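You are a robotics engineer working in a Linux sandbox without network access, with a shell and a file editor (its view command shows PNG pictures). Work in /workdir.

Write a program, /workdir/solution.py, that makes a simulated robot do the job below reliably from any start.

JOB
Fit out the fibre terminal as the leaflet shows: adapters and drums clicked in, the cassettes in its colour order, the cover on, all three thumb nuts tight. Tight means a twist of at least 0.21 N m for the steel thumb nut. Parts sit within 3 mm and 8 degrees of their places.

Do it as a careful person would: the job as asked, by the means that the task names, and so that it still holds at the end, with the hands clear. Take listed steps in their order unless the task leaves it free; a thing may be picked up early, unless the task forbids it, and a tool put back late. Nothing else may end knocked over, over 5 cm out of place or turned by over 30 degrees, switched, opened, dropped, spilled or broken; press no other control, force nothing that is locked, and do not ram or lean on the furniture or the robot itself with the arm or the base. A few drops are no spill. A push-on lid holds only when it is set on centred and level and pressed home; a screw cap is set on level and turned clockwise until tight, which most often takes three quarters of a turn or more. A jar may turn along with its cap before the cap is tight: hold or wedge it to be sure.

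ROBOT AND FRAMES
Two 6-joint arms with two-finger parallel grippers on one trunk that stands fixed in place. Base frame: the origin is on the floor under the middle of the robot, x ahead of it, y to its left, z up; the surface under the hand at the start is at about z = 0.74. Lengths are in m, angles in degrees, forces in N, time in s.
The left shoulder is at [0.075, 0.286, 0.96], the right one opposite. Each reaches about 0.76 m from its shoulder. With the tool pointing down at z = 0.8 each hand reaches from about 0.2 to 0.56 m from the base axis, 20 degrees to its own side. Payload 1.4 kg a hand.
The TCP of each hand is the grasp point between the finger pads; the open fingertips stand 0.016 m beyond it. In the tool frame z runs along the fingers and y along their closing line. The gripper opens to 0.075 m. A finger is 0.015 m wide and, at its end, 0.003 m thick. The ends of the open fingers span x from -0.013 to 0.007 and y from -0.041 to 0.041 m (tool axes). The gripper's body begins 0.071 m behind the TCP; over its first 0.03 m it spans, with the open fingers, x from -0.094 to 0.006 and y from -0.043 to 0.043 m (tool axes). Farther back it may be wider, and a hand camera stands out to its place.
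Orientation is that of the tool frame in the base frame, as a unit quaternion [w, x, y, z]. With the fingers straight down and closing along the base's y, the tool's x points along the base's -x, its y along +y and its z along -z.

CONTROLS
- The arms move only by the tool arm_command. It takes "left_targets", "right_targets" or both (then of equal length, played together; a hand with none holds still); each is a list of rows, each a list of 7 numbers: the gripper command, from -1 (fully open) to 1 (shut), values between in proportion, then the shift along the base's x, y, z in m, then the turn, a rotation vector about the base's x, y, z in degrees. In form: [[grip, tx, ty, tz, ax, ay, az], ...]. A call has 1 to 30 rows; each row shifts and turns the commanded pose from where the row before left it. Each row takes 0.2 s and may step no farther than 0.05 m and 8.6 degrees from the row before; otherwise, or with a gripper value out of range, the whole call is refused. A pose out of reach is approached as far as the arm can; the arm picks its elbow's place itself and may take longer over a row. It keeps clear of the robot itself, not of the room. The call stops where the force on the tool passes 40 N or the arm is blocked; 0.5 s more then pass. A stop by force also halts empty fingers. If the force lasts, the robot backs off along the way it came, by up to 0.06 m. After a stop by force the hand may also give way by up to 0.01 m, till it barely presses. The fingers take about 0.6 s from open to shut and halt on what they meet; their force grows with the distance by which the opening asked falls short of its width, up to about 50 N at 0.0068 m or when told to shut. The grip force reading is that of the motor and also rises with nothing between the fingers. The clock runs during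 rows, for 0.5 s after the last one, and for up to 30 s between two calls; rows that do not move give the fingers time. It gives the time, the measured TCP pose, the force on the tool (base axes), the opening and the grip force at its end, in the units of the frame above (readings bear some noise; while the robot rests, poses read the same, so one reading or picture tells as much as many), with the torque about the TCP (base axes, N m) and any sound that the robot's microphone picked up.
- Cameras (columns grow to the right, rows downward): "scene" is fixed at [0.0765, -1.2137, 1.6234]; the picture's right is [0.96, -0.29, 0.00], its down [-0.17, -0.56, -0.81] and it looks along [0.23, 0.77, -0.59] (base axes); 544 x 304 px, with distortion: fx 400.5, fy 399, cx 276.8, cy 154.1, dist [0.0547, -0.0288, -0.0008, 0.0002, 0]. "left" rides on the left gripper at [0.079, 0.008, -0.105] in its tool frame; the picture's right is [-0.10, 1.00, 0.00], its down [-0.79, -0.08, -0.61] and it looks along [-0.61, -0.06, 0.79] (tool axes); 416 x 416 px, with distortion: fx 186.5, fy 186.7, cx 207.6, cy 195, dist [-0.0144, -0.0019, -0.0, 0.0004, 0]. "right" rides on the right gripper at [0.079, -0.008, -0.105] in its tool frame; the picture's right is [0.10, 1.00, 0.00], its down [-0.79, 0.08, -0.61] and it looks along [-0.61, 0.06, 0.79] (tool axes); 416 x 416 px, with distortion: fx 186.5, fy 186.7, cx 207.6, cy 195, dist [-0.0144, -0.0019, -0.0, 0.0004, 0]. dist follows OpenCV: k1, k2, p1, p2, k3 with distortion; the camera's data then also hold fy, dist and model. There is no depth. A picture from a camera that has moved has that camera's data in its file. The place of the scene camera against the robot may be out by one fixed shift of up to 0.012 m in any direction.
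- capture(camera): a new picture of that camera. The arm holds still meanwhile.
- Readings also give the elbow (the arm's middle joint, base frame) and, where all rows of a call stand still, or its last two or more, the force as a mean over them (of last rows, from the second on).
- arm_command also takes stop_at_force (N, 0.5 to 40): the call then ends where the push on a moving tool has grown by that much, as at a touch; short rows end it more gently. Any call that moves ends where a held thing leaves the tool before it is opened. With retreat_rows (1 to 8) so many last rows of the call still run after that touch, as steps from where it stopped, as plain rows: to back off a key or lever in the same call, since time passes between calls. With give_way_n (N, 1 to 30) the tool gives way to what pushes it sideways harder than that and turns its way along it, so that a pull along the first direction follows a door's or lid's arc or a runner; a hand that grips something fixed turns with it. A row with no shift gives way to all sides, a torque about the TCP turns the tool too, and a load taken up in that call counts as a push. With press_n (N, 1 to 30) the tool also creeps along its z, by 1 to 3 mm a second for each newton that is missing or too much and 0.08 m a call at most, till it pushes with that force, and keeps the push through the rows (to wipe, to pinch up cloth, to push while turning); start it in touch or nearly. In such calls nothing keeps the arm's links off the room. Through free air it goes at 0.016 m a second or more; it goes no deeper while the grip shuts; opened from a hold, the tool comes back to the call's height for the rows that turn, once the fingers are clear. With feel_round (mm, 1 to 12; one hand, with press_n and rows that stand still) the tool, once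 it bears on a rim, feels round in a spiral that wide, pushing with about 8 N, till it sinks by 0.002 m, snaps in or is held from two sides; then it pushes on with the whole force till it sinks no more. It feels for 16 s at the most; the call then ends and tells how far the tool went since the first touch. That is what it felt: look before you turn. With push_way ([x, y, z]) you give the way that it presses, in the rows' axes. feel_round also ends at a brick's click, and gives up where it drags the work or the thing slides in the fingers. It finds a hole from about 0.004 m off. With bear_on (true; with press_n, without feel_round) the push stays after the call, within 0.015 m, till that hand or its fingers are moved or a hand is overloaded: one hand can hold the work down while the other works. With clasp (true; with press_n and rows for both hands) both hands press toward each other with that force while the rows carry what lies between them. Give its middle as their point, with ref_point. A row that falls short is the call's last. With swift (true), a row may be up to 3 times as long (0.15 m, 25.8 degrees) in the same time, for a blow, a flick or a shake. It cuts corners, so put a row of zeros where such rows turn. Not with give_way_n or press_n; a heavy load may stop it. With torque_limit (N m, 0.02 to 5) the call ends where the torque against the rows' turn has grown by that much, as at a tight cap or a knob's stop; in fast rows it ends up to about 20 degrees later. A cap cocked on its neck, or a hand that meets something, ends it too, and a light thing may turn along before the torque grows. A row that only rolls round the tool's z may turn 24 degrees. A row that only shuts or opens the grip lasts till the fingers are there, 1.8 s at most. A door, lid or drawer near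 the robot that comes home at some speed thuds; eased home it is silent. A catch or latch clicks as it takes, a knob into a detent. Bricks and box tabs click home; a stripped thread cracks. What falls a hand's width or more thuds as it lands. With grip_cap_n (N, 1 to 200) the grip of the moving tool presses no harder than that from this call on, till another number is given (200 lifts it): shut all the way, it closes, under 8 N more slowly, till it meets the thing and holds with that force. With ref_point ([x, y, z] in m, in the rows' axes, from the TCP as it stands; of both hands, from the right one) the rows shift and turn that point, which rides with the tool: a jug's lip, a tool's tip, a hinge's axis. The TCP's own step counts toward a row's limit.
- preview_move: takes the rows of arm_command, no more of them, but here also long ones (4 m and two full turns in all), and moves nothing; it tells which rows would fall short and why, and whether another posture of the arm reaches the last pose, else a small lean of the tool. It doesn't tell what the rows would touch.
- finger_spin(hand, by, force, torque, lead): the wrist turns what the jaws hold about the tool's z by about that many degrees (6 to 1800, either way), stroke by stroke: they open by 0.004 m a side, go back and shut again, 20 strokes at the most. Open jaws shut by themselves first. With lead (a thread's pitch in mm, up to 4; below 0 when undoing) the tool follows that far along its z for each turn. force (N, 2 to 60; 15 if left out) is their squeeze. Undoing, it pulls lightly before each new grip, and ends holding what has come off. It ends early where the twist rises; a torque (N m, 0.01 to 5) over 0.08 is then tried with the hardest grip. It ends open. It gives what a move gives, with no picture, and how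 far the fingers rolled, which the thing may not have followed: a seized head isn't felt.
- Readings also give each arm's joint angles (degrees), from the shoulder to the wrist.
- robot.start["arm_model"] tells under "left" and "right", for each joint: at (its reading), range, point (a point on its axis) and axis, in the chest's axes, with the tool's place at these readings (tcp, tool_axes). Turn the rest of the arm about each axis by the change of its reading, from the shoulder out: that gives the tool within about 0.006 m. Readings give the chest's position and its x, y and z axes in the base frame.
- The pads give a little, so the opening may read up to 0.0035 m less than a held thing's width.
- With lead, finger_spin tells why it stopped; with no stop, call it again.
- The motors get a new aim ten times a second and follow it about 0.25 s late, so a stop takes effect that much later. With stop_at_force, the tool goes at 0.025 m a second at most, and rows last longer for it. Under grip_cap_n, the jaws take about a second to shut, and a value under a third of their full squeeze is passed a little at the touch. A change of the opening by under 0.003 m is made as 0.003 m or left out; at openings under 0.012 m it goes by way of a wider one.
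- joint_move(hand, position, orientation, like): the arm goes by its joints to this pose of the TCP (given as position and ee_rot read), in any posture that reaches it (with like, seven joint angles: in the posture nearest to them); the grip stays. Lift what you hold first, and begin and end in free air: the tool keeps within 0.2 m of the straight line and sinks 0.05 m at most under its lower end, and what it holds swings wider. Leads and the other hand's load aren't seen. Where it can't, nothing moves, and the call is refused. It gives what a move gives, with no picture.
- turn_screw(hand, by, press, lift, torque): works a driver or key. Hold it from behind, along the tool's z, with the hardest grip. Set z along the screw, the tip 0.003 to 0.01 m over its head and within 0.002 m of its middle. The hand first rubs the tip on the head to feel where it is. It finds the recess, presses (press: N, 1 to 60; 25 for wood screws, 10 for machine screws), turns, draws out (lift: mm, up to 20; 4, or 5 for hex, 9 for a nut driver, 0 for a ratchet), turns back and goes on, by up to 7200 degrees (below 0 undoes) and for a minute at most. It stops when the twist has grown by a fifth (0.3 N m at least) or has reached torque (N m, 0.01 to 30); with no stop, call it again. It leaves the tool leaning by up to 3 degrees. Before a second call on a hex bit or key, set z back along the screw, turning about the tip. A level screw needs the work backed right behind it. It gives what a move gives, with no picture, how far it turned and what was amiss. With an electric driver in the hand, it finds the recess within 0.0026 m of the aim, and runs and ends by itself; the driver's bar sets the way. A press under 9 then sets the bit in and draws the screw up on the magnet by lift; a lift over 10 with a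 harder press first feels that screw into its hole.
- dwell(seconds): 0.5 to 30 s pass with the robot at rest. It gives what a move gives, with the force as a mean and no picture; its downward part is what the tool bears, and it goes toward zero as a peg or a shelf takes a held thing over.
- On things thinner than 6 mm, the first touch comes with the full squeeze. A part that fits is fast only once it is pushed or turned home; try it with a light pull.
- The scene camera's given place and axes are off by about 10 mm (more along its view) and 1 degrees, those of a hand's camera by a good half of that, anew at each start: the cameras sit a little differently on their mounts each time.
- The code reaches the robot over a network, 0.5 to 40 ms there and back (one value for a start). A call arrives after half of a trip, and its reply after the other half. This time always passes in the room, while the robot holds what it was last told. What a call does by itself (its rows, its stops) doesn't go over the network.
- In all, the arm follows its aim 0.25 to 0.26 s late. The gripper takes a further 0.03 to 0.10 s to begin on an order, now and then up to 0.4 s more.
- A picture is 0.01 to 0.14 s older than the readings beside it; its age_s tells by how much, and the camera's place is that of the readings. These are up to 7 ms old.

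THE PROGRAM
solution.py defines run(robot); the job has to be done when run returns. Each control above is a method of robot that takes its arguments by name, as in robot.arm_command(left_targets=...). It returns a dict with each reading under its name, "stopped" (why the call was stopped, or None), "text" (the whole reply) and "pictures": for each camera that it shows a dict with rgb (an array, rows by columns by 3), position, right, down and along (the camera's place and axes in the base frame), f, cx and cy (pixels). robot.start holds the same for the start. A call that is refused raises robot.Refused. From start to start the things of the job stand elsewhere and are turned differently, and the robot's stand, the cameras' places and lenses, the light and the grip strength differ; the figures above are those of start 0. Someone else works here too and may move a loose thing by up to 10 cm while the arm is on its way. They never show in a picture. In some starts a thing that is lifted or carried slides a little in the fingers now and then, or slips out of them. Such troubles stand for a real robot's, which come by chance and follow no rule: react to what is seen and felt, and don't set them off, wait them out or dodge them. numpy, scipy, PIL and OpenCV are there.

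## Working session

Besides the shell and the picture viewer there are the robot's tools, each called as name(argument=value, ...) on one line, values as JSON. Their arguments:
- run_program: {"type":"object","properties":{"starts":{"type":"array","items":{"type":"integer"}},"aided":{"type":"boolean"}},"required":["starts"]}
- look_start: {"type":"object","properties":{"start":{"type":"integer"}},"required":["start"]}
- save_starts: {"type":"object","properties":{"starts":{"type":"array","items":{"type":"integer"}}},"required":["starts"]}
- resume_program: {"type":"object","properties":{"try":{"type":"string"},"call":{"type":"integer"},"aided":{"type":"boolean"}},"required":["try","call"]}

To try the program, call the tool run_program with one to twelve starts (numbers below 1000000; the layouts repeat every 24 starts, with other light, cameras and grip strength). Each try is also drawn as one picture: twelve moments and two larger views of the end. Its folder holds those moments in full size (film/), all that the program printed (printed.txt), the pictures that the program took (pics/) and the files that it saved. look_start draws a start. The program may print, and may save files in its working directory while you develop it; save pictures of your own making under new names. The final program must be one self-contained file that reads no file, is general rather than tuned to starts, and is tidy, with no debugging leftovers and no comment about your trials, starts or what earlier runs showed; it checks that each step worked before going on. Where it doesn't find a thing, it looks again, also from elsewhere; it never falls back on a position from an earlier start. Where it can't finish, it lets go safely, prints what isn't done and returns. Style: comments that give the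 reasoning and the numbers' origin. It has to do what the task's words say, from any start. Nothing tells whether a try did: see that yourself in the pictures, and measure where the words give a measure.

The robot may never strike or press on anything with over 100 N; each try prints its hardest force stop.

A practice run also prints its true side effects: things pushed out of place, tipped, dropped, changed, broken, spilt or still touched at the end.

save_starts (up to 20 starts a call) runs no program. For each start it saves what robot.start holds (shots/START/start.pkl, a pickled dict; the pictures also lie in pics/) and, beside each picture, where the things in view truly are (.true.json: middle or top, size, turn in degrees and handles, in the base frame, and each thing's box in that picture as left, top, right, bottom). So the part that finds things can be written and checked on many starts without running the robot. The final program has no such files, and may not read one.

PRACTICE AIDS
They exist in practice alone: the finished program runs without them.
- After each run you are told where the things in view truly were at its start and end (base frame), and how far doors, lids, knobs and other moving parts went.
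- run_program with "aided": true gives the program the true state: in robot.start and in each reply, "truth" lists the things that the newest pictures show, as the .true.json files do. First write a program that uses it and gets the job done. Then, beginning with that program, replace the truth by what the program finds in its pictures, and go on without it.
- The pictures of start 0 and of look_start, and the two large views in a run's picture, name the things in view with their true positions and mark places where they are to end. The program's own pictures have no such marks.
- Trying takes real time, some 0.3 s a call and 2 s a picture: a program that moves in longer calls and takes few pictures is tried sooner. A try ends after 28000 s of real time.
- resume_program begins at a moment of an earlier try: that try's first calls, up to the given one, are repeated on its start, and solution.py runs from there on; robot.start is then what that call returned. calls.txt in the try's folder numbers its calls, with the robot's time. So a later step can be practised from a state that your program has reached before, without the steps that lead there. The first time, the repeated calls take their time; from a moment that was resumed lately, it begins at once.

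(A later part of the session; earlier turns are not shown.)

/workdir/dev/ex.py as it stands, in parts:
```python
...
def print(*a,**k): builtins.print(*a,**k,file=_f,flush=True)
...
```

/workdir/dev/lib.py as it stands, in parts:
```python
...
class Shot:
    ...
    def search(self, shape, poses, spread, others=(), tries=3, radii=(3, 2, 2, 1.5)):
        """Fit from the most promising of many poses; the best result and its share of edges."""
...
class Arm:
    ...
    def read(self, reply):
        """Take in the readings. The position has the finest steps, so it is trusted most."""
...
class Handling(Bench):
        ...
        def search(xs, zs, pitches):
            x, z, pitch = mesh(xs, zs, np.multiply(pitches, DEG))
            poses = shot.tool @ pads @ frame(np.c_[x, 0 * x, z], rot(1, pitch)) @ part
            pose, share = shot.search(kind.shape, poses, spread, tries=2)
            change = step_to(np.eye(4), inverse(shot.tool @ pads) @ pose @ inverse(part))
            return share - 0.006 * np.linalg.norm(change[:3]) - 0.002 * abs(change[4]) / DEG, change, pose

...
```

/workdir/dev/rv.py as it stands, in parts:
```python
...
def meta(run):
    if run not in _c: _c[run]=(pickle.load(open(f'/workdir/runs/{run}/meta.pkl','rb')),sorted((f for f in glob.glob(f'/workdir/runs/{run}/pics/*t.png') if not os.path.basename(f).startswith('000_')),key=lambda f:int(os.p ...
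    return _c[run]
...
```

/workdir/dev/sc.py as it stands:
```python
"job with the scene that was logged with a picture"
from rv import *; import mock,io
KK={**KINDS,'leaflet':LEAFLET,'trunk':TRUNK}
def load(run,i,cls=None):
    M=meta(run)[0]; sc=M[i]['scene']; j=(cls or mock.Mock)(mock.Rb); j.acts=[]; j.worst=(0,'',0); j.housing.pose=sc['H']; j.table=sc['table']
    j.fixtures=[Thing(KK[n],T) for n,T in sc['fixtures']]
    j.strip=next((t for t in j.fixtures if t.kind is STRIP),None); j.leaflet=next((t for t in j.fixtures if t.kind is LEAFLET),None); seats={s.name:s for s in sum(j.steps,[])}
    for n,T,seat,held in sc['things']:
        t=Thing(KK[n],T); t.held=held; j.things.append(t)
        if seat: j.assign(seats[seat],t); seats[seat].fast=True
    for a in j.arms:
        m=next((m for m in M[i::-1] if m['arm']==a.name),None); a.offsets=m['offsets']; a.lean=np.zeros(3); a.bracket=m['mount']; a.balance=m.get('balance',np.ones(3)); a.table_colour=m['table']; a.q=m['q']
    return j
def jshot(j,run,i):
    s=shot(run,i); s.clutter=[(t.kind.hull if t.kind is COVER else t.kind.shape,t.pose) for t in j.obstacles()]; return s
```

```bash
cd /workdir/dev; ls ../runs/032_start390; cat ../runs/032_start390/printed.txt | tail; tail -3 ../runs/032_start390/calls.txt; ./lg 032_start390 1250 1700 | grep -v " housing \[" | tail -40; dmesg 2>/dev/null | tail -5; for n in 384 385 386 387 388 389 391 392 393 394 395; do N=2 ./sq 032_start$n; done
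```

```text
calls.log
calls.txt
film
film.png
log.txt
meta.pkl
pics
printed.txt
solution.py
1110 1589.2 s arm_command
1111 1590.2 s dwell
1112 1590.2 s capture
[1590s c1112 p202] PLAN place [551 270 -85 0 0] -> [487 430 -85 0 0] 596.31 all 1545
[1590s c1112 p202] PLAN place [551 270 -85 0 0] -> [487 430 -85 0 0] 596.31 all 1545
[1590s c1112 p202] PLAN place [551 270 -85 0 0] -> [487 430 -85 0 0] 596.31 all 1545
[1590s c1112 p202] PLAN place [551 270 -85 0 0] -> [487 430 -85 0 0] 596.31 all 1545
[1590s c1112 p202] PLAN place [551 270 -85 0 0] -> [487 430 -85 0 0] 596.31 all 1545
[1590s c1112 p202] PLAN place [551 270 -85 0 0] -> [487 430 -85 0 0] 596.31 all 1545
[1590s c1112 p202] PLAN place [551 270 -85 0 0] -> [487 430 -85 0 0] 596.31 all 1545
[1590s c1112 p202] PLAN place [551 270 -85 0 0] -> [487 430 -85 0 0] 596.31 all 1545
[1590s c1112 p202] PLAN place [551 270 -85 0 0] -> [487 430 -85 0 0] 596.31 all 1545
[1590s c1112 p202] PLAN place [551 270 -85 0 0] -> [487 430 -85 0 0] 596.31 all 1545
[1590s c1112 p202] PLAN place [551 270 -85 0 0] -> [487 430 -85 0 0] 596.31 all 1545
[1590s c1112 p202] PLAN place [551 270 -85 0 0] -> [487 430 -85 0 0] 596.31 all 1545
[1590s c1112 p202] PLAN place [551 270 -85 0 0] -> [487 430 -85 0 0] 596.31 all 1545
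[1590s c1112 p202] PLAN place [551 270 -85 0 0] -> [487 430 -85 0 0] 596.31 all 1545
[1590s c1112 p202] PLAN place [551 270 -85 0 0] -> [487 430 -85 0 0] 596.31 all 1545
[1590s c1112 p202] PLAN place [551 270 -85 0 0] -> [487 430 -85 0 0] 596.31 all 1545
[1590s c1112 p202] PLAN place [551 270 -85 0 0] -> [487 430 -85 0 0] 596.31 all 1545
[1590s c1112 p202] PLAN place [551 270 -85 0 0] -> [487 430 -85 0 0] 596.31 all 1545
[1590s c1112 p202] PLAN place [551 270 -85 0 0] -> [487 430 -85 0 0] 596.31 all 1545
[1590s c1112 p202] PLAN place [551 270 -85 0 0] -> [487 430 -85 0 0] 596.31 all 1545
[1590s c1112 p202] PLAN place [551 270 -85 0 0] -> [487 430 -85 0 0] 596.31 all 1545
[1590s c1112 p202] PLAN place [551 270 -85 0 0] -> [487 430 -85 0 0] 596.31 all 1545
[1590s c1112 p202] PLAN place [551 270 -85 0 0] -> [487 430 -85 0 0] 596.31 all 1545
[1590s c1112 p202] PLAN place [551 270 -85 0 0] -> [487 430 -85 0 0] 596.31 all 1545
[1590s c1112 p202] PLAN place [551 270 -85 0 0] -> [487 430 -85 0 0] 596.31 all 1545
[1590s c1112 p202] PLAN place [551 270 -85 0 0] -> [487 430 -85 0 0] 596.31 all 1545
[1590s c1112 p202] PLAN place [551 270 -85 0 0] -> [487 430 -85 0 0] 596.31 all 1545
[1590s c1112 p202] PLAN place [551 270 -85 0 0] -> [487 430 -85 0 0] 596.31 all 1545
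[1590s c1112 p202] PLAN place [551 270 -85 0 0] -> [487 430 -85 0 0] 596.31 all 1545
[1590s c1112 p202] PLAN place [551 270 -85 0 0] -> [487 430 -85 0 0] 596.31 all 1545
[1590s c1112 p202] PLAN place [551 270 -85 0 0] -> [487 430 -85 0 0] 596.31 all 1545
[1590s c1112 p202] PLAN place [551 270 -85 0 0] -> [487 430 -85 0 0] 596.31 all 1545
[1590s c1112 p202] PLAN place [551 270 -85 0 0] -> [487 430 -85 0 0] 596.31 all 1545
[1590s c1112 p202] PLAN place [551 270 -85 0 0] -> [487 430 -85 0 0] 596.31 all 1545
[1590s c1112 p202] PLAN place [551 270 -85 0 0] -> [487 430 -85 0 0] 596.31 all 1545
[1590s c1112 p202] PLAN place [551 270 -85 0 0] -> [487 430 -85 0 0] 596.31 all 1545
[1590s c1112 p202] PLAN place [551 270 -85 0 0] -> [487 430 -85 0 0] 596.31 all 1545
[1590s c1112 p202] PLAN place [551 270 -85 0 0] -> [487 430 -85 0 0] 596.31 all 1545
[1590s c1112 p202] PLAN place [551 270 -85 0 0] -> [487 430 -85 0 0] 596.31 all 1545
[1590s c1112 p202] PLAN place [551 270 -85 0 0] -> [487 430 -85 0 0] 596.31 all 1545
== 032_start384
[1313s c995 p182] TROUBLE the grommet is not where it was
[2138s c1413 p248] cpu 259.64 wall 5446.57
== 032_start385
[1258s c896 p164] TROUBLE the drum is not where it was
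[1265s c902 p166] TROUBLE the drum is not where it was
[2508s c1594 p284] cpu 363.21 wall 5928.78
== 032_start386
[436s c322 p67] TROUBLE the cover cannot be taken as planned
[466s c330 p68] TROUBLE the left arm: stopped in row 19 (left hand): the arm was blocked (hand on something outside); th
[487s c341 p69] TROUBLE the left arm: stopped in row 20 (left hand): the arm was blocked (hand on something outside); th
[2565s c1651 p278] cpu 375.07 wall 6447.53
== 032_start387
[264s c171 p43] TROUBLE the green adapter is not where it was
[284s c179 p45] TROUBLE the green adapter is not where it was
[550s c321 p75] cannot -50.97 4.69
[550s c321 p75] TROUBLE the adapter 5 cannot be fitted as it is held
[696s c434 p94] TROUBLE the splitter is not where it was
[719s c442 p96] TROUBLE the splitter is not where it was
[1378s c802 p178] TROUBLE the green cassette is not where it was
   x5 TROUBLE the green adapter is not where it was
   x11 TROUBLE the splitter is not where it was
[2980s c1747 p336] cpu 526.47 wall 6472.35
== 032_start388
[357s c264 p57] TROUBLE the green adapter was not gripped properly
[369s c273 p60] TROUBLE the green adapter is out of reach
[619s c455 p93] TROUBLE the blue cassette is not where it was
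[686s c512 p105] cannot 97.22 -2.94
[686s c512 p105] TROUBLE the orange cassette cannot be fitted as it is held
[1418s c1031 p191] TROUBLE the housing is not where it was
[2479s c1607 p281] cpu 359.08 wall 6077.15
== 032_start389
[1271s c897 p168] TROUBLE the drum is not where it was
[2235s c1406 p252] cpu 284.15 wall 5697.73
== 032_start391
[596s c435 p88] TROUBLE the green adapter is not where it was
[732s c525 p105] TROUBLE the grommet is not where it was
[2317s c1640 p291] TROUBLE the left cover nut does not take its thread
[3028s c1950 p340] cpu 431.8 wall 7019.29
== 032_start392
[502s c386 p81] TROUBLE the orange cassette is not where it was
[2081s c1288 p232] cpu 277.76 wall 5354.32
== 032_start393
[1318s c891 p166] TROUBLE the drum is not where it was
[1535s c1086 p201] TROUBLE the grommet is not where it was
[1581s c1098 p205] TROUBLE the grommet is not where it was
[1895s c1270 p240] TROUBLE the housing is not where it was
[1962s c1320 p249] TROUBLE the housing is not where it was
   x4 TROUBLE the grommet is not where it was
[2705s c1650 p299] cpu 426.97 wall 6471.28
== 032_start394
[196s c136 p35] TROUBLE the green adapter cannot be taken as planned
[2270s c1458 p254] cpu 288.96 wall 5863.48
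== 032_start395
[1220s c877 p153] TROUBLE the drum is not where it was
[1488s c1116 p194] TROUBLE the cover cannot be taken as planned
[2293s c1491 p253] cpu 302.69 wall 5812.83
```

```bash
cd /workdir/dev; ./lg 032_start390 500 1700 "PLAN|TROUBLE|raked|slid| lie|HEARD|refind" | uniq -c | cut -c5-150 | tail -52; export OMP_NUM_THREADS=1; python - <<'E'
import cv2,glob
f=sorted(glob.glob('/workdir/runs/032_start390/film/*')); print(f)
ims=[cv2.imread(x) for x in f[-2:]]; print([i.shape for i in ims])
E
```

```text
  1 [852s c646 p125] refind brown cassette [4 -9.3 0 0 0 1.3] 0.8
  1 [852s c646 p125] TROUBLE the brown cassette cannot be taken as planned
  1 [852s c646 p125] PLAN rake brown cassette left [666 321 64 0 0] [-125.2 -50.6 0] 162 -3.6
  1 [864s c650 p126] refind brown cassette [3 2.8 0 0 0 0] 0.84
  1 [876s c655 p126] raked brown cassette [-125.2 -50.6 0] [1.3 3 2.3 -0.7 -0.3 0.4]
  1 [883s c660 p127] PLAN rake green cassette left [746 350 -77 0 0] [-82.1 -36.8 0] 138 -0.44
  1 [889s c663 p128] refind green cassette [-0.8 0.4 0 0 0 0.1] 0.8
  1 [899s c667 p128] raked green cassette [-82.1 -36.8 0] [0 -0.6 1.4 0.2 0.4 0]
  1 [906s c672 p129] PLAN rake green cassette left [663 314 -77 0 0] [-64.7 -118.5 0] 162 -0.07
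  1 [914s c676 p130] refind green cassette [-1.9 5.8 0 0 0 0.1] 0.76
  1 [924s c680 p130] raked green cassette [-64.7 -118.5 0] [-0.2 1.8 1.1 -0.3 -0.7 0.5]
  1 [931s c685 p131] PLAN fit green cassette left 35 4.99 4.9
  1 [936s c688 p132] refind green cassette [1.8 5.2 0 0 0 -0.2] 0.75
  1 [941s c691 p133] refind green cassette [-1.1 1.1 0 0 0 0.1] 0.82
  1 [972s c721 p138] PLAN fit brown cassette left 16 1.36 2.63
  1 [977s c724 p139] refind brown cassette [-3.6 7.2 0 0 0 -0.2] 0.79
  1 [982s c728 p140] refind brown cassette [-1.8 0.1 0 0 0 0] 0.77
  1 [1011s c758 p145] PLAN fit stack nut left 16 0.83 3.72
  1 [1016s c761 p146] refind thumb nut [2.5 2.2 0 0 0 0] 0.82
  1 [1020s c766 p147] refind thumb nut [-0.3 -0.3 0 0 0 0] 0.82
  1 [1312s c901 p168] PLAN fit capsule right 35 2.74 2.98
  1 [1321s c907 p169] refind capsule [-0.8 0 0 0 0 0] 0.71
  1 [1325s c911 p170] refind capsule [-1.9 0 0 0 0 0] 0.76
  1 [1358s c944 p175] PLAN stage drum left 35 [648 421 0 0 0] -> [582 425 0 0 0] 9.27
  1 [1368s c948 p176] refind drum [-4.7 -0.8 0 0 0 0] 0.85
  1 [1371s c952 p177] refind drum [-2 -1 0 0 0 0] 0.84
  1 [1393s c975 p180] refind drum [-1.1 -1.3 0 0 0 0] 0.84
  1 [1393s c975 p180] PLAN fit left drum left 22 1.41 2.28
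  1 [1396s c978 p181] refind drum [1.6 -0.9 0 0 0 0] 0.84
  1 [1400s c982 p182] refind drum [-1.2 -0.5 0 0 0 0] 0.9
  1 [1435s c1015 p187] PLAN place [552 12 -6 0 0] -> [552 272 -86 0 0] 454.25 all 6863
  1 [1435s c1015 p187] PLAN slide left 28 14 14
  2 [1458s c1029 p189] slid [552 12 -6 0 0] [552 272 -86 0 0] [550 272 -85 0 0] 3.2 [-5.7 0.6 -0.7 292.2 -1130.7 345.1]
  1 [1462s c1034 p190] PLAN rake drum left [789 226 0 0 0] [-40.5 19.6 0] 114 6.37
  1 [1470s c1037 p191] refind drum [6 -1.2 0 0 0 0] 0.83
  1 [1478s c1042 p191] raked drum [-40.5 19.6 0] [2.4 -15.4 -0.8 3.1 -0.3 0]
  1 [1486s c1047 p192] PLAN rake drum left [764 236 0 0 0] [-44.8 4.1 0] 130 3.52
  1 [1492s c1050 p193] refind drum [3.4 -4.8 0 0 0 0] 0.87
  1 [1500s c1056 p193] raked drum [-44.8 4.1 0] [5.2 -45.1 -9.8 7.3 1.4 -2.8]
  1 [1509s c1061 p194] PLAN rake drum left [754 231 0 0 0] [-44.8 4.4 0] 130 2.56
  1 [1513s c1064 p195] refind drum [2.1 2.7 0 0 0 0] 0.76
  1 [1520s c1068 p195] raked drum [-44.8 4.4 0] [0.4 1.2 0.2 -0.6 0 0.3]
  1 [1528s c1073 p196] PLAN rake drum left [748 229 0 0 0] [-44.8 4.6 0] 130 1.78
  1 [1534s c1076 p197] refind drum [1.2 2.1 0 0 0 0] 0.84
  1 [1541s c1080 p197] raked drum [-44.8 4.6 0] [0.6 0.8 1.2 -0.3 0 0.1]
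  1 [1548s c1085 p198] PLAN rake drum left [742 229 0 0 0] [-44.8 4.6 0] 130 1.6
  1 [1554s c1088 p199] refind drum [2.3 -0.1 0 0 0 0] 0.83
  1 [1561s c1093 p199] raked drum [-44.8 4.6 0] [1.1 2.8 2.5 -0.4 0.6 -0.2]
  1 [1568s c1098 p200] PLAN rake drum left [729 235 0 0 0] [-44.8 4.4 0] 138 1.46
  1 [1576s c1102 p201] refind drum [5.2 0.2 0 0 0 0] 0.82
  1 [1583s c1107 p201] raked drum [-44.8 4.4 0] [4.1 16.9 -1.6 -2.9 0.7 1.2]
450 [1590s c1112 p202] PLAN place [551 270 -85 0 0] -> [487 430 -85 0 0] 596.31 all 1545
['/workdir/runs/032_start390/film/00_0s.png', '/workdir/runs/032_start390/film/01_51s.png', '/workdir/runs/032_start390/film/02_108s.png', '/workdir/runs/032_start390/film/03_175s.png', '/workdir/runs/032_start390/film/04_242s.png', '/workdir/runs/032_start390/film/05_386s.png', '/workdir/runs/032_start390/film/06_543s.png', '/workdir/runs/032_start390/film/07_829s.png', '/workdir/runs/032_start390/film/08_976s.png', '/workdir/runs/032_start390/film/09_1144s.png', '/workdir/runs/032_start390/film/10_1414s.png', '/workdir/runs/032_start390/film/11_1590s.png']
[(400, 640, 3), (400, 640, 3)]
```

View /workdir/runs/032_start390/film.png

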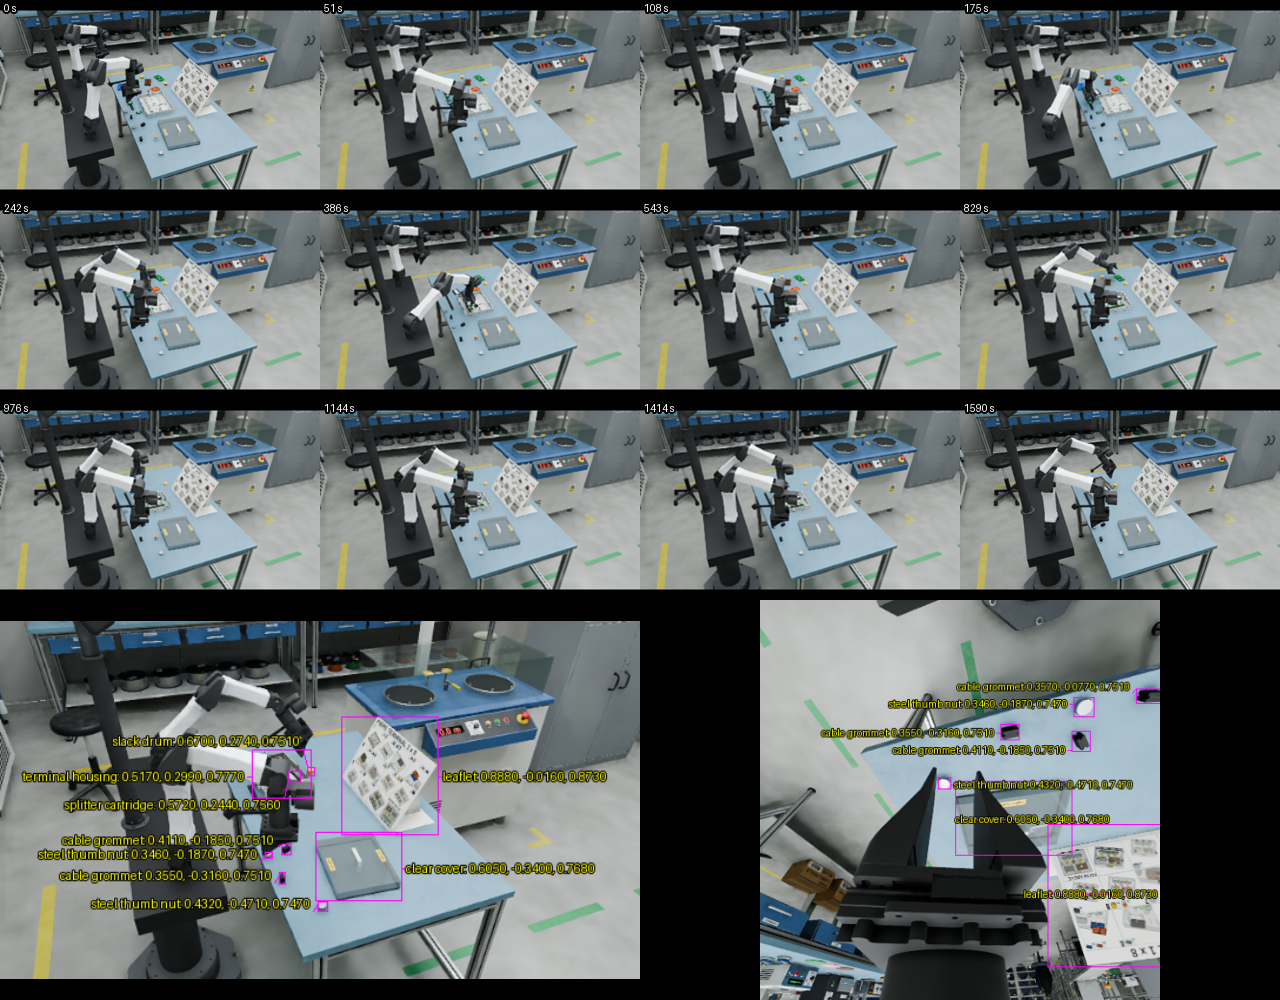

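```bash
cd /workdir/dev; export OMP_NUM_THREADS=1; cat > /tmp/t.py <<'E'
from sc import *
M=meta('032_start390')[0]; print(len(M))
for i in range(188,len(M)):
    T=M[i]['truth']; print(i,round(M[i]['time']),[(t['name'][:9],np.round(np.multiply(t['centre'],1e3)-[0,0,740]).tolist(),round(t['yaw']),t['tilt']) for t in T if 'housing' in t['name'] or ('drum' in t['name'] and t['centre'][0]>.64)],DEV.xyw(M[i]['scene']['H'])[:3])
E
PYTHONPATH=.:$PYTHONPATH python /tmp/t.py; ./cl 032_start390 1038 1068 | cut -c1-170; python rv.py 032_start390 191 193 195 199 201 202 k=1 n=3 raw=1
```

```text
200
188 1442 [('terminal ', [542.0, 46.0, 37.0], -2, 0)] [552  12  -6]
189 1446 [('terminal ', [542.0, 46.0, 37.0], -2, 0)] [551  13  -5]
190 1462 [('terminal ', [529.0, 297.0, 37.0], -82, 0)] [550 272 -85]
191 1470 [('terminal ', [529.0, 297.0, 37.0], -82, 0)] [551 270 -85]
192 1486 [('terminal ', [517.0, 299.0, 37.0], -82, 0)] [551 270 -85]
193 1492 [('terminal ', [517.0, 299.0, 37.0], -82, 0)] [551 270 -85]
194 1509 [('terminal ', [517.0, 299.0, 37.0], -82, 0)] [551 270 -85]
195 1513 [('terminal ', [517.0, 299.0, 37.0], -82, 0)] [551 270 -85]
196 1528 [('terminal ', [517.0, 299.0, 37.0], -82, 0)] [551 270 -85]
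197 1534 [('terminal ', [517.0, 299.0, 37.0], -82, 0)] [551 270 -85]
198 1548 [('terminal ', [517.0, 299.0, 37.0], -82, 0)] [551 270 -85]
199 1554 [('terminal ', [517.0, 299.0, 37.0], -82, 0)] [551 270 -85]
1038 1471.6 arm l 2 g1.00 [6.1 -0.9 -31] [0 0 0] > [780.2 268.6 20.8] [0.3 0.5 0.7] [-0.02 0.06 -0.01] 0.0 39.5 
1039 1472.3 arm l 1 g1.00 [-1 -2 -1.2] [0 0 0] > [778 266.6 18.2] [8.8 0.9 -3.5] [0.03 0.09 -0.02] 0.0 39.7 
1040 1473.7 arm l 4 g1.00 [0 0 -15] [0 0 0] > [778.4 266.8 4.9] [-1.4 0.4 0.4] [0.03 0.07 -0.04] 0.0 39.6 
1041 1476.1 arm l 9 g1.00 [-19 0.7 -38.6] [0.6 6.1 -0.1] > [778 266.5 3.1] [-6.8 0.0 5.6] [0.02 -0.15 0.03] 0.0 39.1 
1042 1478.0 arm l 7 g1.00 [-46.1 19.7 -2.4] [-0.2 1 0.4] > [743.1 278.5 18] [4.6 -0.6 2.3] [-0.03 -0.02 -0.02] 0.0 39.4 
1043 1479.2 arm l 3 g1.00 [29.5 -7.7 99.9] [-0.7 -10.3 -0.3] > [742.6 278 61.9] [0.5 -0.6 -1.3] [0.0 -0.06 0.05] 0.0 39.9 
1044 1480.1 arm l 1 g0.63 [0 0 0] [0 0 0] > [740.3 276.3 57.6] [-3.7 -0.1 1.9] [0.0 -0.06 -0.06] 14.0 0.0 
1045 1484.5 arm l 18 g-1.00 [-105.5 60 62.3] [63.5 13.4 -84.5] > [638.2 337.6 121.8] [-6.6 -1.6 -0.7] [0.03 -0.02 0.02] 74.9 0.0 
1048 1490.9 arm l 22 g-0.33 [116 -64.7 -67.2] [-40.6 -7.9 116.2] > [753.2 274 62.4] [-1.8 0.4 0.5] [0.0 0.02 -0.04] 50.0 0.0 
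1051 1493.8 arm l 2 g1.00 [2.5 -4.5 -30.9] [0 0 0] > [756.5 269.8 31.6] [0.6 0.4 0.6] [-0.03 -0.01 -0.02] 0.0 45.0 
1052 1494.5 arm l 1 g1.00 [-0.3 -1.7 -4.1] [0 0 0] > [756.3 268 29.2] [-2.3 1.5 1.0] [0.01 0.06 -0.04] 0.0 44.7 
1053 1495.2 arm l 1 g1.00 [-0.1 -0.4 -2.4] [0 0 0] > [755.3 268.3 22.7] [5.4 -0.9 -0.8] [-0.03 0.09 -0.02] 0.0 44.7 
1054 1496.3 arm l 3 g1.00 [-0.8 -0.5 -12.6] [0 0 0] > [755.4 267.5 11.3] [-6.3 0.3 1.6] [-0.02 0.06 -0.08] 0.0 44.4 
1055 1498.5 arm l 8 g1.00 [-20.9 1 -33] [0.7 5.8 -0.5] > [757.1 267 10.8] [6.3 0.3 1.4] [0.02 -0.04 -0.01] 0.0 44.5 
1056 1500.4 arm l 7 g1.00 [-50.6 1.9 -4.8] [0.3 1.8 -0.2] > [736.3 266 49.1] [-0.8 -0.8 8.1] [-0.02 -0.11 -0.01] 0.0 44.4 
1057 1501.9 arm l 4 g1.00 [54.7 -4.4 120.7] [-2.1 -15.4 0.9] > [736.9 266 88.2] [5.6 -1.3 -1.4] [-0.02 -0.01 -0.02] 0.0 44.6 
1058 1502.8 arm l 1 g0.63 [0 0 0] [0 0 0] > [736.7 265.5 87.7] [-0.1 -0.2 -1.0] [0.04 -0.02 -0.01] 14.0 0.1 
1059 1507.6 arm l 21 g-1.00 [-111.8 13 50] [67.9 38.5 -108.2] > [624.5 278.2 132.5] [-0.1 0.8 -0.2] [-0.01 -0.01 0.06] 74.9 0.1 
1062 1512.4 arm l 14 g-0.33 [119.2 -1.9 -81.8] [23.3 -25.7 -63.2] > [739.7 274.6 51.6] [-6.7 0.6 -0.3] [-0.01 0.03 0.04] 50.0 0.0 
1065 1514.7 arm l 2 g1.00 [1.8 2.7 -31] [0 0 0] > [745.4 276.3 26.8] [-7.1 0.5 1.7] [-0.01 0.04 -0.01] 0.0 43.9 
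1066 1515.8 arm l 3 g1.00 [-0.1 0 -15] [0 0 0] > [746.6 276.5 14.8] [-5.5 0.7 2.6] [0.01 0.08 -0.01] 0.0 44.1 
1067 1517.9 arm l 8 g1.00 [-20.9 0.8 -32.5] [-0.2 5.8 0.5] > [746.4 276.7 11.7] [0.1 -0.7 2.5] [-0.01 -0.05 0.03] 0.0 43.7 
1068 1519.8 arm l 7 g1.00 [-53.3 2.3 -4.5] [-0.1 1.8 0.2] > [702.1 279.2 12.8] [2.4 0.3 2.5] [0.01 -0.07 -0.05] 0.0 44.0 Traceback (most recent call last):
  File "/workdir/dev/rv.py", line 29, in <module>
    elif '=' not in a: ims.append(view(shot(run,int(a)),**o))
                                       ~~~~^^^^^^^^^^^^
  File "/workdir/dev/rv.py", line 17, in shot
    M,F=meta(run); m=M[i]; pass
                     ~^^^
IndexError: list index out of range
```

View /workdir/v/a.png

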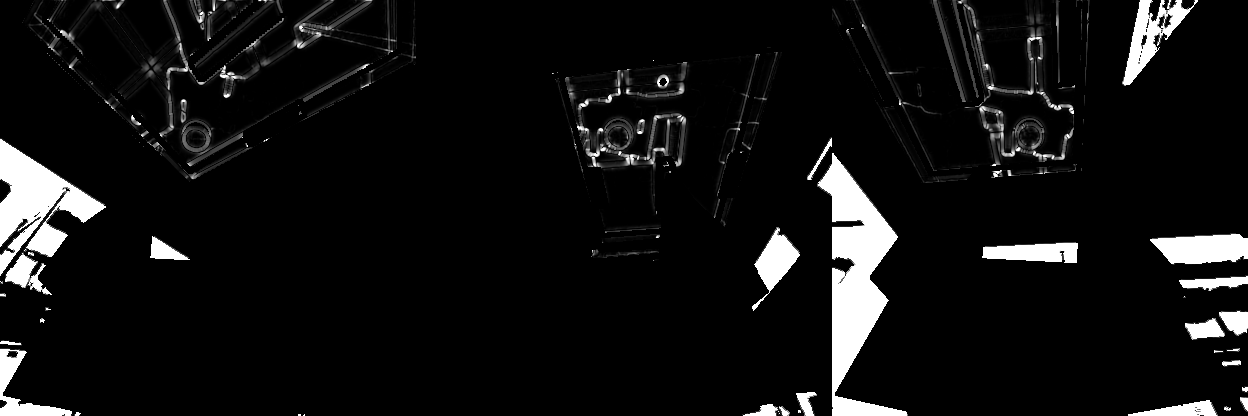

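```bash
cd /workdir/dev; export OMP_NUM_THREADS=1; ./lg 032_start386 400 560 "PLAN|TROUBLE|raked|slid|towed| lie|HEARD|refind|took|lifted|table" | cut -c1-200; grep "table \[" ../runs/032_start386/log.txt | cut -c1-200; ./cl 032_start386 322 346 | cut -c1-330
```

```text
[400s c291 p61] took green adapter error 0.37 37.0 [1.7 0 0.9 0 0 0]
[400s c292 p61] lifted green adapter 29.11
[426s c317 p66] PLAN place [539 -16 2 0 0] -> [539 -36 -8 0 0] 900.55 6846
[426s c317 p66] PLAN stage cover right 16 [578 -285 -87 0 0] -> [595 -300 0 0 0] 11.5
[436s c322 p67] refind cover [0 6 0 0 0 -0.2] 0.89
[436s c322 p67] TROUBLE the cover cannot be taken as planned
[436s c322 p67] PLAN place [539 -16 2 0 0] -> [539 -36 -8 0 0] 900.55 6846
[436s c322 p67] PLAN rake cover left [584 -285 -87 0 0] [-44.5 6.4 0] 122 3.13
[455s c326 p68] refind cover [4.7 9.8 0 0 0 3.6] 0.49
[466s c330 p68] TROUBLE the left arm: stopped in row 19 (left hand): the arm was blocked (hand on something outside); the commanded pose is now the me
[467s c331 p68] PLAN place [539 -18 3 0 0] -> [539 -38 -7 0 0] 899.81 6875
[467s c331 p68] PLAN rake cover left [584 -285 -87 0 0] [-44.5 6.4 0] 122 2.85
[475s c336 p69] refind cover [5.5 8.8 0 0 0 0.1] 0.6
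[487s c341 p69] TROUBLE the left arm: stopped in row 20 (left hand): the arm was blocked (hand on something outside); the commanded pose is now the me
[488s c342 p69] PLAN place [539 -18 3 0 0] -> [523 -58 13 0 0] 1281.8 6883
[488s c342 p69] PLAN rake cover left [593 -290 -87 0 0] [-44.6 6.2 0] 122 3.42
[496s c347 p70] refind cover [-1.6 0.1 0 0 0 0.4] 0.6
[510s c352 p70] raked cover [-44.6 6.2 0] [0.8 -13.4 0.7 3.1 0.8 -1.5]
[521s c359 p71] PLAN stage cover right 28 [552 -277 -81 0 0] -> [620 -350 -23 0 0] 11.01
[524s c362 p72] refind cover [-1.7 0.4 0 0 0 0.1] 1.05
[533s c367 p73] refind cover [-0.2 -0.2 0 0 0 0] 1.05
[540s c373 p73] took cover error -1.6 13.7 [1.6 0 -0.6 0 -0.5 0]
[540s c374 p73] lifted cover 33.94
[554s c388 p76] refind cover [-3 1 0 0 0 -0.1] 1.06
[554s c388 p76] PLAN slide right 0 3 3
[118s c88 p27] table [ 315 -578  955  619] strip [393 175  89   0   0] leaflet [852  64 -92   0   0]
323 447.9 arm r 12 g0.25 [-293.4 -147.5 111.9] [12.2 8 61.3] > [288.1 -413.3 227.8] [2.1 -0.6 1.2] [0.0 0.04 -0.01] 28.1 0.0 
324 453.6 arm l 26 g-0.33 [310.7 -607.3 -142.1] [-26.5 -54.2 -9.7] > [580.6 -178.9 93.2] [2.8 -2.6 0.9] [0.01 0.01 0.01] 48.8 0.0 
327 458.9 arm l 2 g1.00 [0.1 -0.1 -31] [0 0 0] > [578.5 -178.3 62] [1.4 -1.6 0.5] [0.06 0.06 0.03] 0.0 41.1 
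328 459.6 arm l 1 g1.00 [-3.2 -0.4 -2.4] [0 0 0] > [575.8 -177.2 56.1] [3.4 -2.0 -0.4] [0.04 0.03 -0.02] 0.0 41.3 
329 460.9 arm l 4 g1.00 [0 0 -15] [0 0 0] > [577.8 -179.3 48.9] [-0.2 -0.9 0.9] [0.04 0.07 -0.02] 0.0 41.2 
330 465.8 arm l 19 g1.00 [-34.2 33.5 -78.5] [10.2 9.3 -0.8] > [580.9 -181.7 53] [0.9 -1.7 -0.5] [-0.05 -0.03 0.0] 0.0 41.1 ['stopped in row 19 (left hand): the arm was bl
331 466.7 arm l 1 g0.63 [0 0 0] [0 0 0] > [581 -183.4 54.2] [1.0 0.2 1.4] [-0.03 -0.03 -0.01] 14.1 0.1 
332 471.7 arm l 4 g0.63 [-0.2 0.2 98.8] [0 0 0] > [578.7 -179.1 137.2] [-3.5 4.0 -2.2] [-0.07 -0.1 -0.01] 14.1 0.0 
333 472.5 joi l 1 g0.00 [0 0 0] [0 0 0] > [581.3 -180.8 149] [5.7 -4.7 -0.3] [0.03 0.06 0.02] 14.1 0.1 
334 473.8 arm l 4 g-0.33 [-6.6 2.5 -62.3] [1.7 1.6 -0.7] > [576.1 -178.4 99.3] [0.5 -1.1 0.8] [0.03 -0.03 0.02] 50.0 0.0 
337 478.9 arm l 2 g1.00 [8.9 -5 -31] [0 0 0] > [580.4 -180.7 60] [-3.6 3.4 1.5] [0.02 0.06 -0.02] 0.0 41.2 
338 479.6 arm l 1 g1.00 [1.8 -2.2 -1] [0 0 0] > [583.6 -184.6 61.6] [-3.3 3.4 1.2] [-0.03 -0.02 0.02] 0.0 41.0 
339 480.4 arm l 1 g1.00 [-0.4 0.4 -2.2] [0 0 0] > [583.4 -185.1 60.5] [-4.1 3.7 0.3] [0.0 -0.01 -0.05] 0.0 40.8 
340 481.7 arm l 4 g1.00 [0 0 -15] [0 0 0] > [585.6 -186.9 49.1] [-1.9 1.4 1.3] [0.02 0.01 0.01] 0.0 41.0 
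341 486.8 arm l 20 g1.00 [-34.2 33.1 -80.9] [10.2 9.4 -0.8] > [588.7 -190.8 53.4] [0.9 -1.5 -0.6] [-0.04 -0.04 0.01] 0.0 41.1 ['stopped in row 20 (left hand): the arm was
342 487.7 arm l 1 g0.63 [0 0 0] [0 0 0] > [588.3 -191.5 54.7] [-0.1 0.0 0.3] [-0.05 -0.01 0.02] 14.1 0.1 
343 492.6 arm l 4 g0.63 [-1 0.9 98.2] [0 0 0] > [581.4 -185.7 137.5] [-0.8 0.9 -1.3] [-0.13 -0.05 -0.03] 14.1 0.1 
344 493.3 joi l 1 g0.00 [0 0 0] [0 0 0] > [587.2 -189 152.1] [0.9 -0.3 -0.1] [0.05 0.07 -0.01] 14.1 0.0 
345 495.3 arm l 7 g-0.33 [-5.1 5 -65.1] [-20 11.6 14.7] > [581 -186.4 92.1] [0.6 -0.9 0.6] [0.06 0.03 -0.06] 50.0 0.1 
```

```bash
cd /workdir/dev; export OMP_NUM_THREADS=1; python - <<'E'
import re,glob,numpy as np
for f in sorted(glob.glob('/workdir/runs/03[02]*/log.txt')+glob.glob('/workdir/runs/026*/log.txt')):
    L=open(f).read(); C={int(l.split()[0]):l for l in open(f.replace('log.txt','calls.log'))}
    for m in re.finditer(r'c(\d+) p\d+\] raked cover (.*)',L):
        l=C[int(m.group(1))-1]; v=np.array(re.search(r'\[([^\]]*)\]',l).group(1).split(),float); print(f[-11:-8],round(np.linalg.norm(v)),end=' | ')
E
echo; grep -l "was blocked" ../runs/0[23]*/log.txt; ./lg 032_start387 240 1100 "PLAN|TROUBLE|stock| lie|refind" | cut -c1-110 | head -70; grep "stock" ../runs/032_start387/log.txt | grep -E "splitter" | head -5
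```

```text
329 35 | 335 39 | 342 30 | 343 34 | 348 32 | 362 33 | 364 33 | 370 48 | 372 33 | 383 39 | 383 89 | 383 37 | 383 34 | 386 97 | 388 33 | 391 38 | 394 49 | 395 34 | 
../runs/022_start266/log.txt
../runs/022_start268/log.txt
../runs/022_start269/log.txt
../runs/022_start273/log.txt
../runs/022_start274/log.txt
../runs/022_start275/log.txt
../runs/022_start276/log.txt
../runs/024_start305/log.txt
../runs/025_start313/log.txt
../runs/025_start314/log.txt
../runs/025_start316/log.txt
../runs/025_start317/log.txt
../runs/025_start320/log.txt
../runs/025_start321/log.txt
../runs/025_start324/log.txt
../runs/026_start325/log.txt
../runs/026_start329/log.txt
../runs/026_start338/log.txt
../runs/026_start343/log.txt
../runs/026_start348/log.txt
../runs/030_start362/log.txt
../runs/030_start364/log.txt
../runs/030_start369/log.txt
../runs/030_start372/log.txt
../runs/032_start384/log.txt
../runs/032_start386/log.txt
../runs/032_start387/log.txt
../runs/032_start391/log.txt
../runs/032_start395/log.txt
[245s c163 p41] PLAN fit adapter 3 right 8 0.28 0.45
[257s c167 p42] refind green adapter [-7.8 2 0 0 0 -0.4] 0.61
[264s c171 p43] refind green adapter [-2 -0.7 0 0 0 0.6] 0.19
[264s c171 p43] TROUBLE the green adapter is not where it was
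[274s c175 p44] PLAN fit adapter 5 right 8 0.6 0.6
[284s c179 p45] refind green adapter [-7.5 1.9 0 0 0 -0.1] 0.39
[284s c179 p45] TROUBLE the green adapter is not where it was
[300s c184 p46] PLAN fit adapter 3 right 8 0.75 0.89
[311s c188 p47] refind green adapter [-9.7 -17.4 0 0 0 0] 0.44
[311s c188 p47] TROUBLE the green adapter is not where it was
[338s c198 p50] lie green adapter [333 91 -92 4 1] [0.93, 0.95, 0.93]
[338s c198 p50] PLAN fit adapter 3 right 16 1.15 1.89
[367s c202 p51] refind green adapter [-8.4 1.7 0 0 0 1.8] 0.57
[375s c206 p52] refind green adapter [-2.3 0.3 0 0 0 -0.3] 0.21
[375s c206 p52] TROUBLE the green adapter is not where it was
[397s c216 p55] lie green adapter [332 91 91 5 4] [0.89, 1.0, 0.91]
[397s c216 p55] PLAN fit adapter 3 left 16 1.54 1.23
[420s c219 p56] refind green adapter [-3.2 -1.4 0 0 0 -1.6] 0.94
[426s c223 p57] refind green adapter [-2.3 0.4 0 0 0 0.3] 0.66
[457s c255 p62] PLAN fit adapter 4 right 22 1.59 1.91
[469s c259 p63] refind green adapter [6.1 -4.1 0 0 0 -2.1] 0.36
[469s c259 p63] TROUBLE the green adapter is not where it was
[483s c264 p64] PLAN fit adapter 4 left 16 1.72 2.26
[488s c267 p65] refind green adapter [-2.7 1.1 0 0 0 -0.2] 0.9
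[495s c271 p66] refind green adapter [-3.5 0.6 0 0 0 0.2] 0.67
[525s c302 p71] PLAN fit adapter 5 left 22 3.58 3.25
[530s c305 p72] refind green adapter [3.3 -1.8 0 0 0 -5.2] 0.73
[537s c309 p73] refind green adapter [4.7 -1 0 0 0 0.2] 0.69
[550s c321 p75] TROUBLE the adapter 5 cannot be fitted as it is held
[563s c332 p77] refind green adapter [-3.7 6.5 0 0 0 -0.4] 0.66
[563s c332 p77] PLAN fit adapter 5 right 8 0.15 0.98
[573s c336 p78] refind green adapter [0.2 -0.7 0 0 0 -0.4] 0.65
[579s c340 p79] refind green adapter [2.9 -0.7 0 0 0 -0.2] 0.64
[651s c405 p88] PLAN stage splitter left 8 [410 216 -80 0 0] -> [363 175 23 0 0] 10.26
[661s c409 p89] refind splitter [2.2 1.9 0 0 0 -1] 1.05
[668s c413 p90] refind splitter [-0.2 0 0 0 0 -0.1] 0.98
[686s c430 p93] refind splitter [-1 -1 0 0 0 0.4] 0.72
[686s c430 p93] PLAN fit splitter right 28 2.28 6.84
[696s c434 p94] refind splitter [16.7 0.9 0 0 0 -1.8] 0.54
[696s c434 p94] TROUBLE the splitter is not where it was
[709s c438 p95] PLAN fit splitter right 28 2.46 7.09
[719s c442 p96] refind splitter [14.1 0.5 0 0 0 -3.7] 0.53
[719s c442 p96] TROUBLE the splitter is not where it was
[732s c446 p97] PLAN fit splitter right 28 3.32 8.09
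[742s c450 p98] refind splitter [14.4 -0.9 0 0 0 -0.2] 0.55
[742s c450 p98] TROUBLE the splitter is not where it was
[754s c454 p99] PLAN fit splitter right 28 4.59 8.4
[765s c459 p100] refind splitter [14.5 -1 0 0 0 -0.3] 0.53
[765s c459 p100] TROUBLE the splitter is not where it was
[778s c463 p101] PLAN fit splitter right 28 2.5 7.91
[789s c468 p102] refind splitter [15 -1.1 0 0 0 -0.3] 0.49
[789s c468 p102] TROUBLE the splitter is not where it was
[802s c473 p103] PLAN fit splitter right 28 4.71 9.7
[812s c477 p104] refind splitter [13.6 0.1 0 0 0 -3.5] 0.49
[812s c477 p104] TROUBLE the splitter is not where it was
[825s c481 p105] PLAN fit splitter right 28 4.53 8.83
[836s c486 p106] refind splitter [14 -1.1 0 0 0 -0.3] 0.5
[836s c486 p106] TROUBLE the splitter is not where it was
[848s c490 p107] PLAN fit splitter right 28 2.56 8.91
[858s c494 p108] refind splitter [14.4 -0.7 0 0 0 -0.3] 0.52
[858s c494 p108] TROUBLE the splitter is not where it was
[870s c498 p109] PLAN fit splitter right 28 2.71 9.73
[880s c503 p110] refind splitter [14.5 -1.5 0 0 0 -0.9] 0.48
[880s c503 p110] TROUBLE the splitter is not where it was
[893s c507 p111] PLAN fit splitter right 28 4.98 7.17
[903s c511 p112] refind splitter [14.1 0.6 0 0 0 -3.4] 0.49
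[903s c511 p112] TROUBLE the splitter is not where it was
[915s c515 p113] PLAN fit splitter right 28 4.9 9.64
[925s c519 p114] refind splitter [14.2 -0.1 0 0 0 -0.3] 0.5
[925s c519 p114] TROUBLE the splitter is not where it was
[131s c90 p27] stock splitter 0.96 1.05 [414 214 -81   0   0]
[709s c438 p95] stock splitter 0.89 0.95 [364 175  24   0   0]
[732s c446 p97] stock splitter 0.89 0.93 [364 175  24   0   0]
[754s c454 p99] stock splitter 0.89 0.96 [364 175  24   0   0]
[778s c463 p101] stock splitter 0.89 0.94 [364 175  24   0   0]
```

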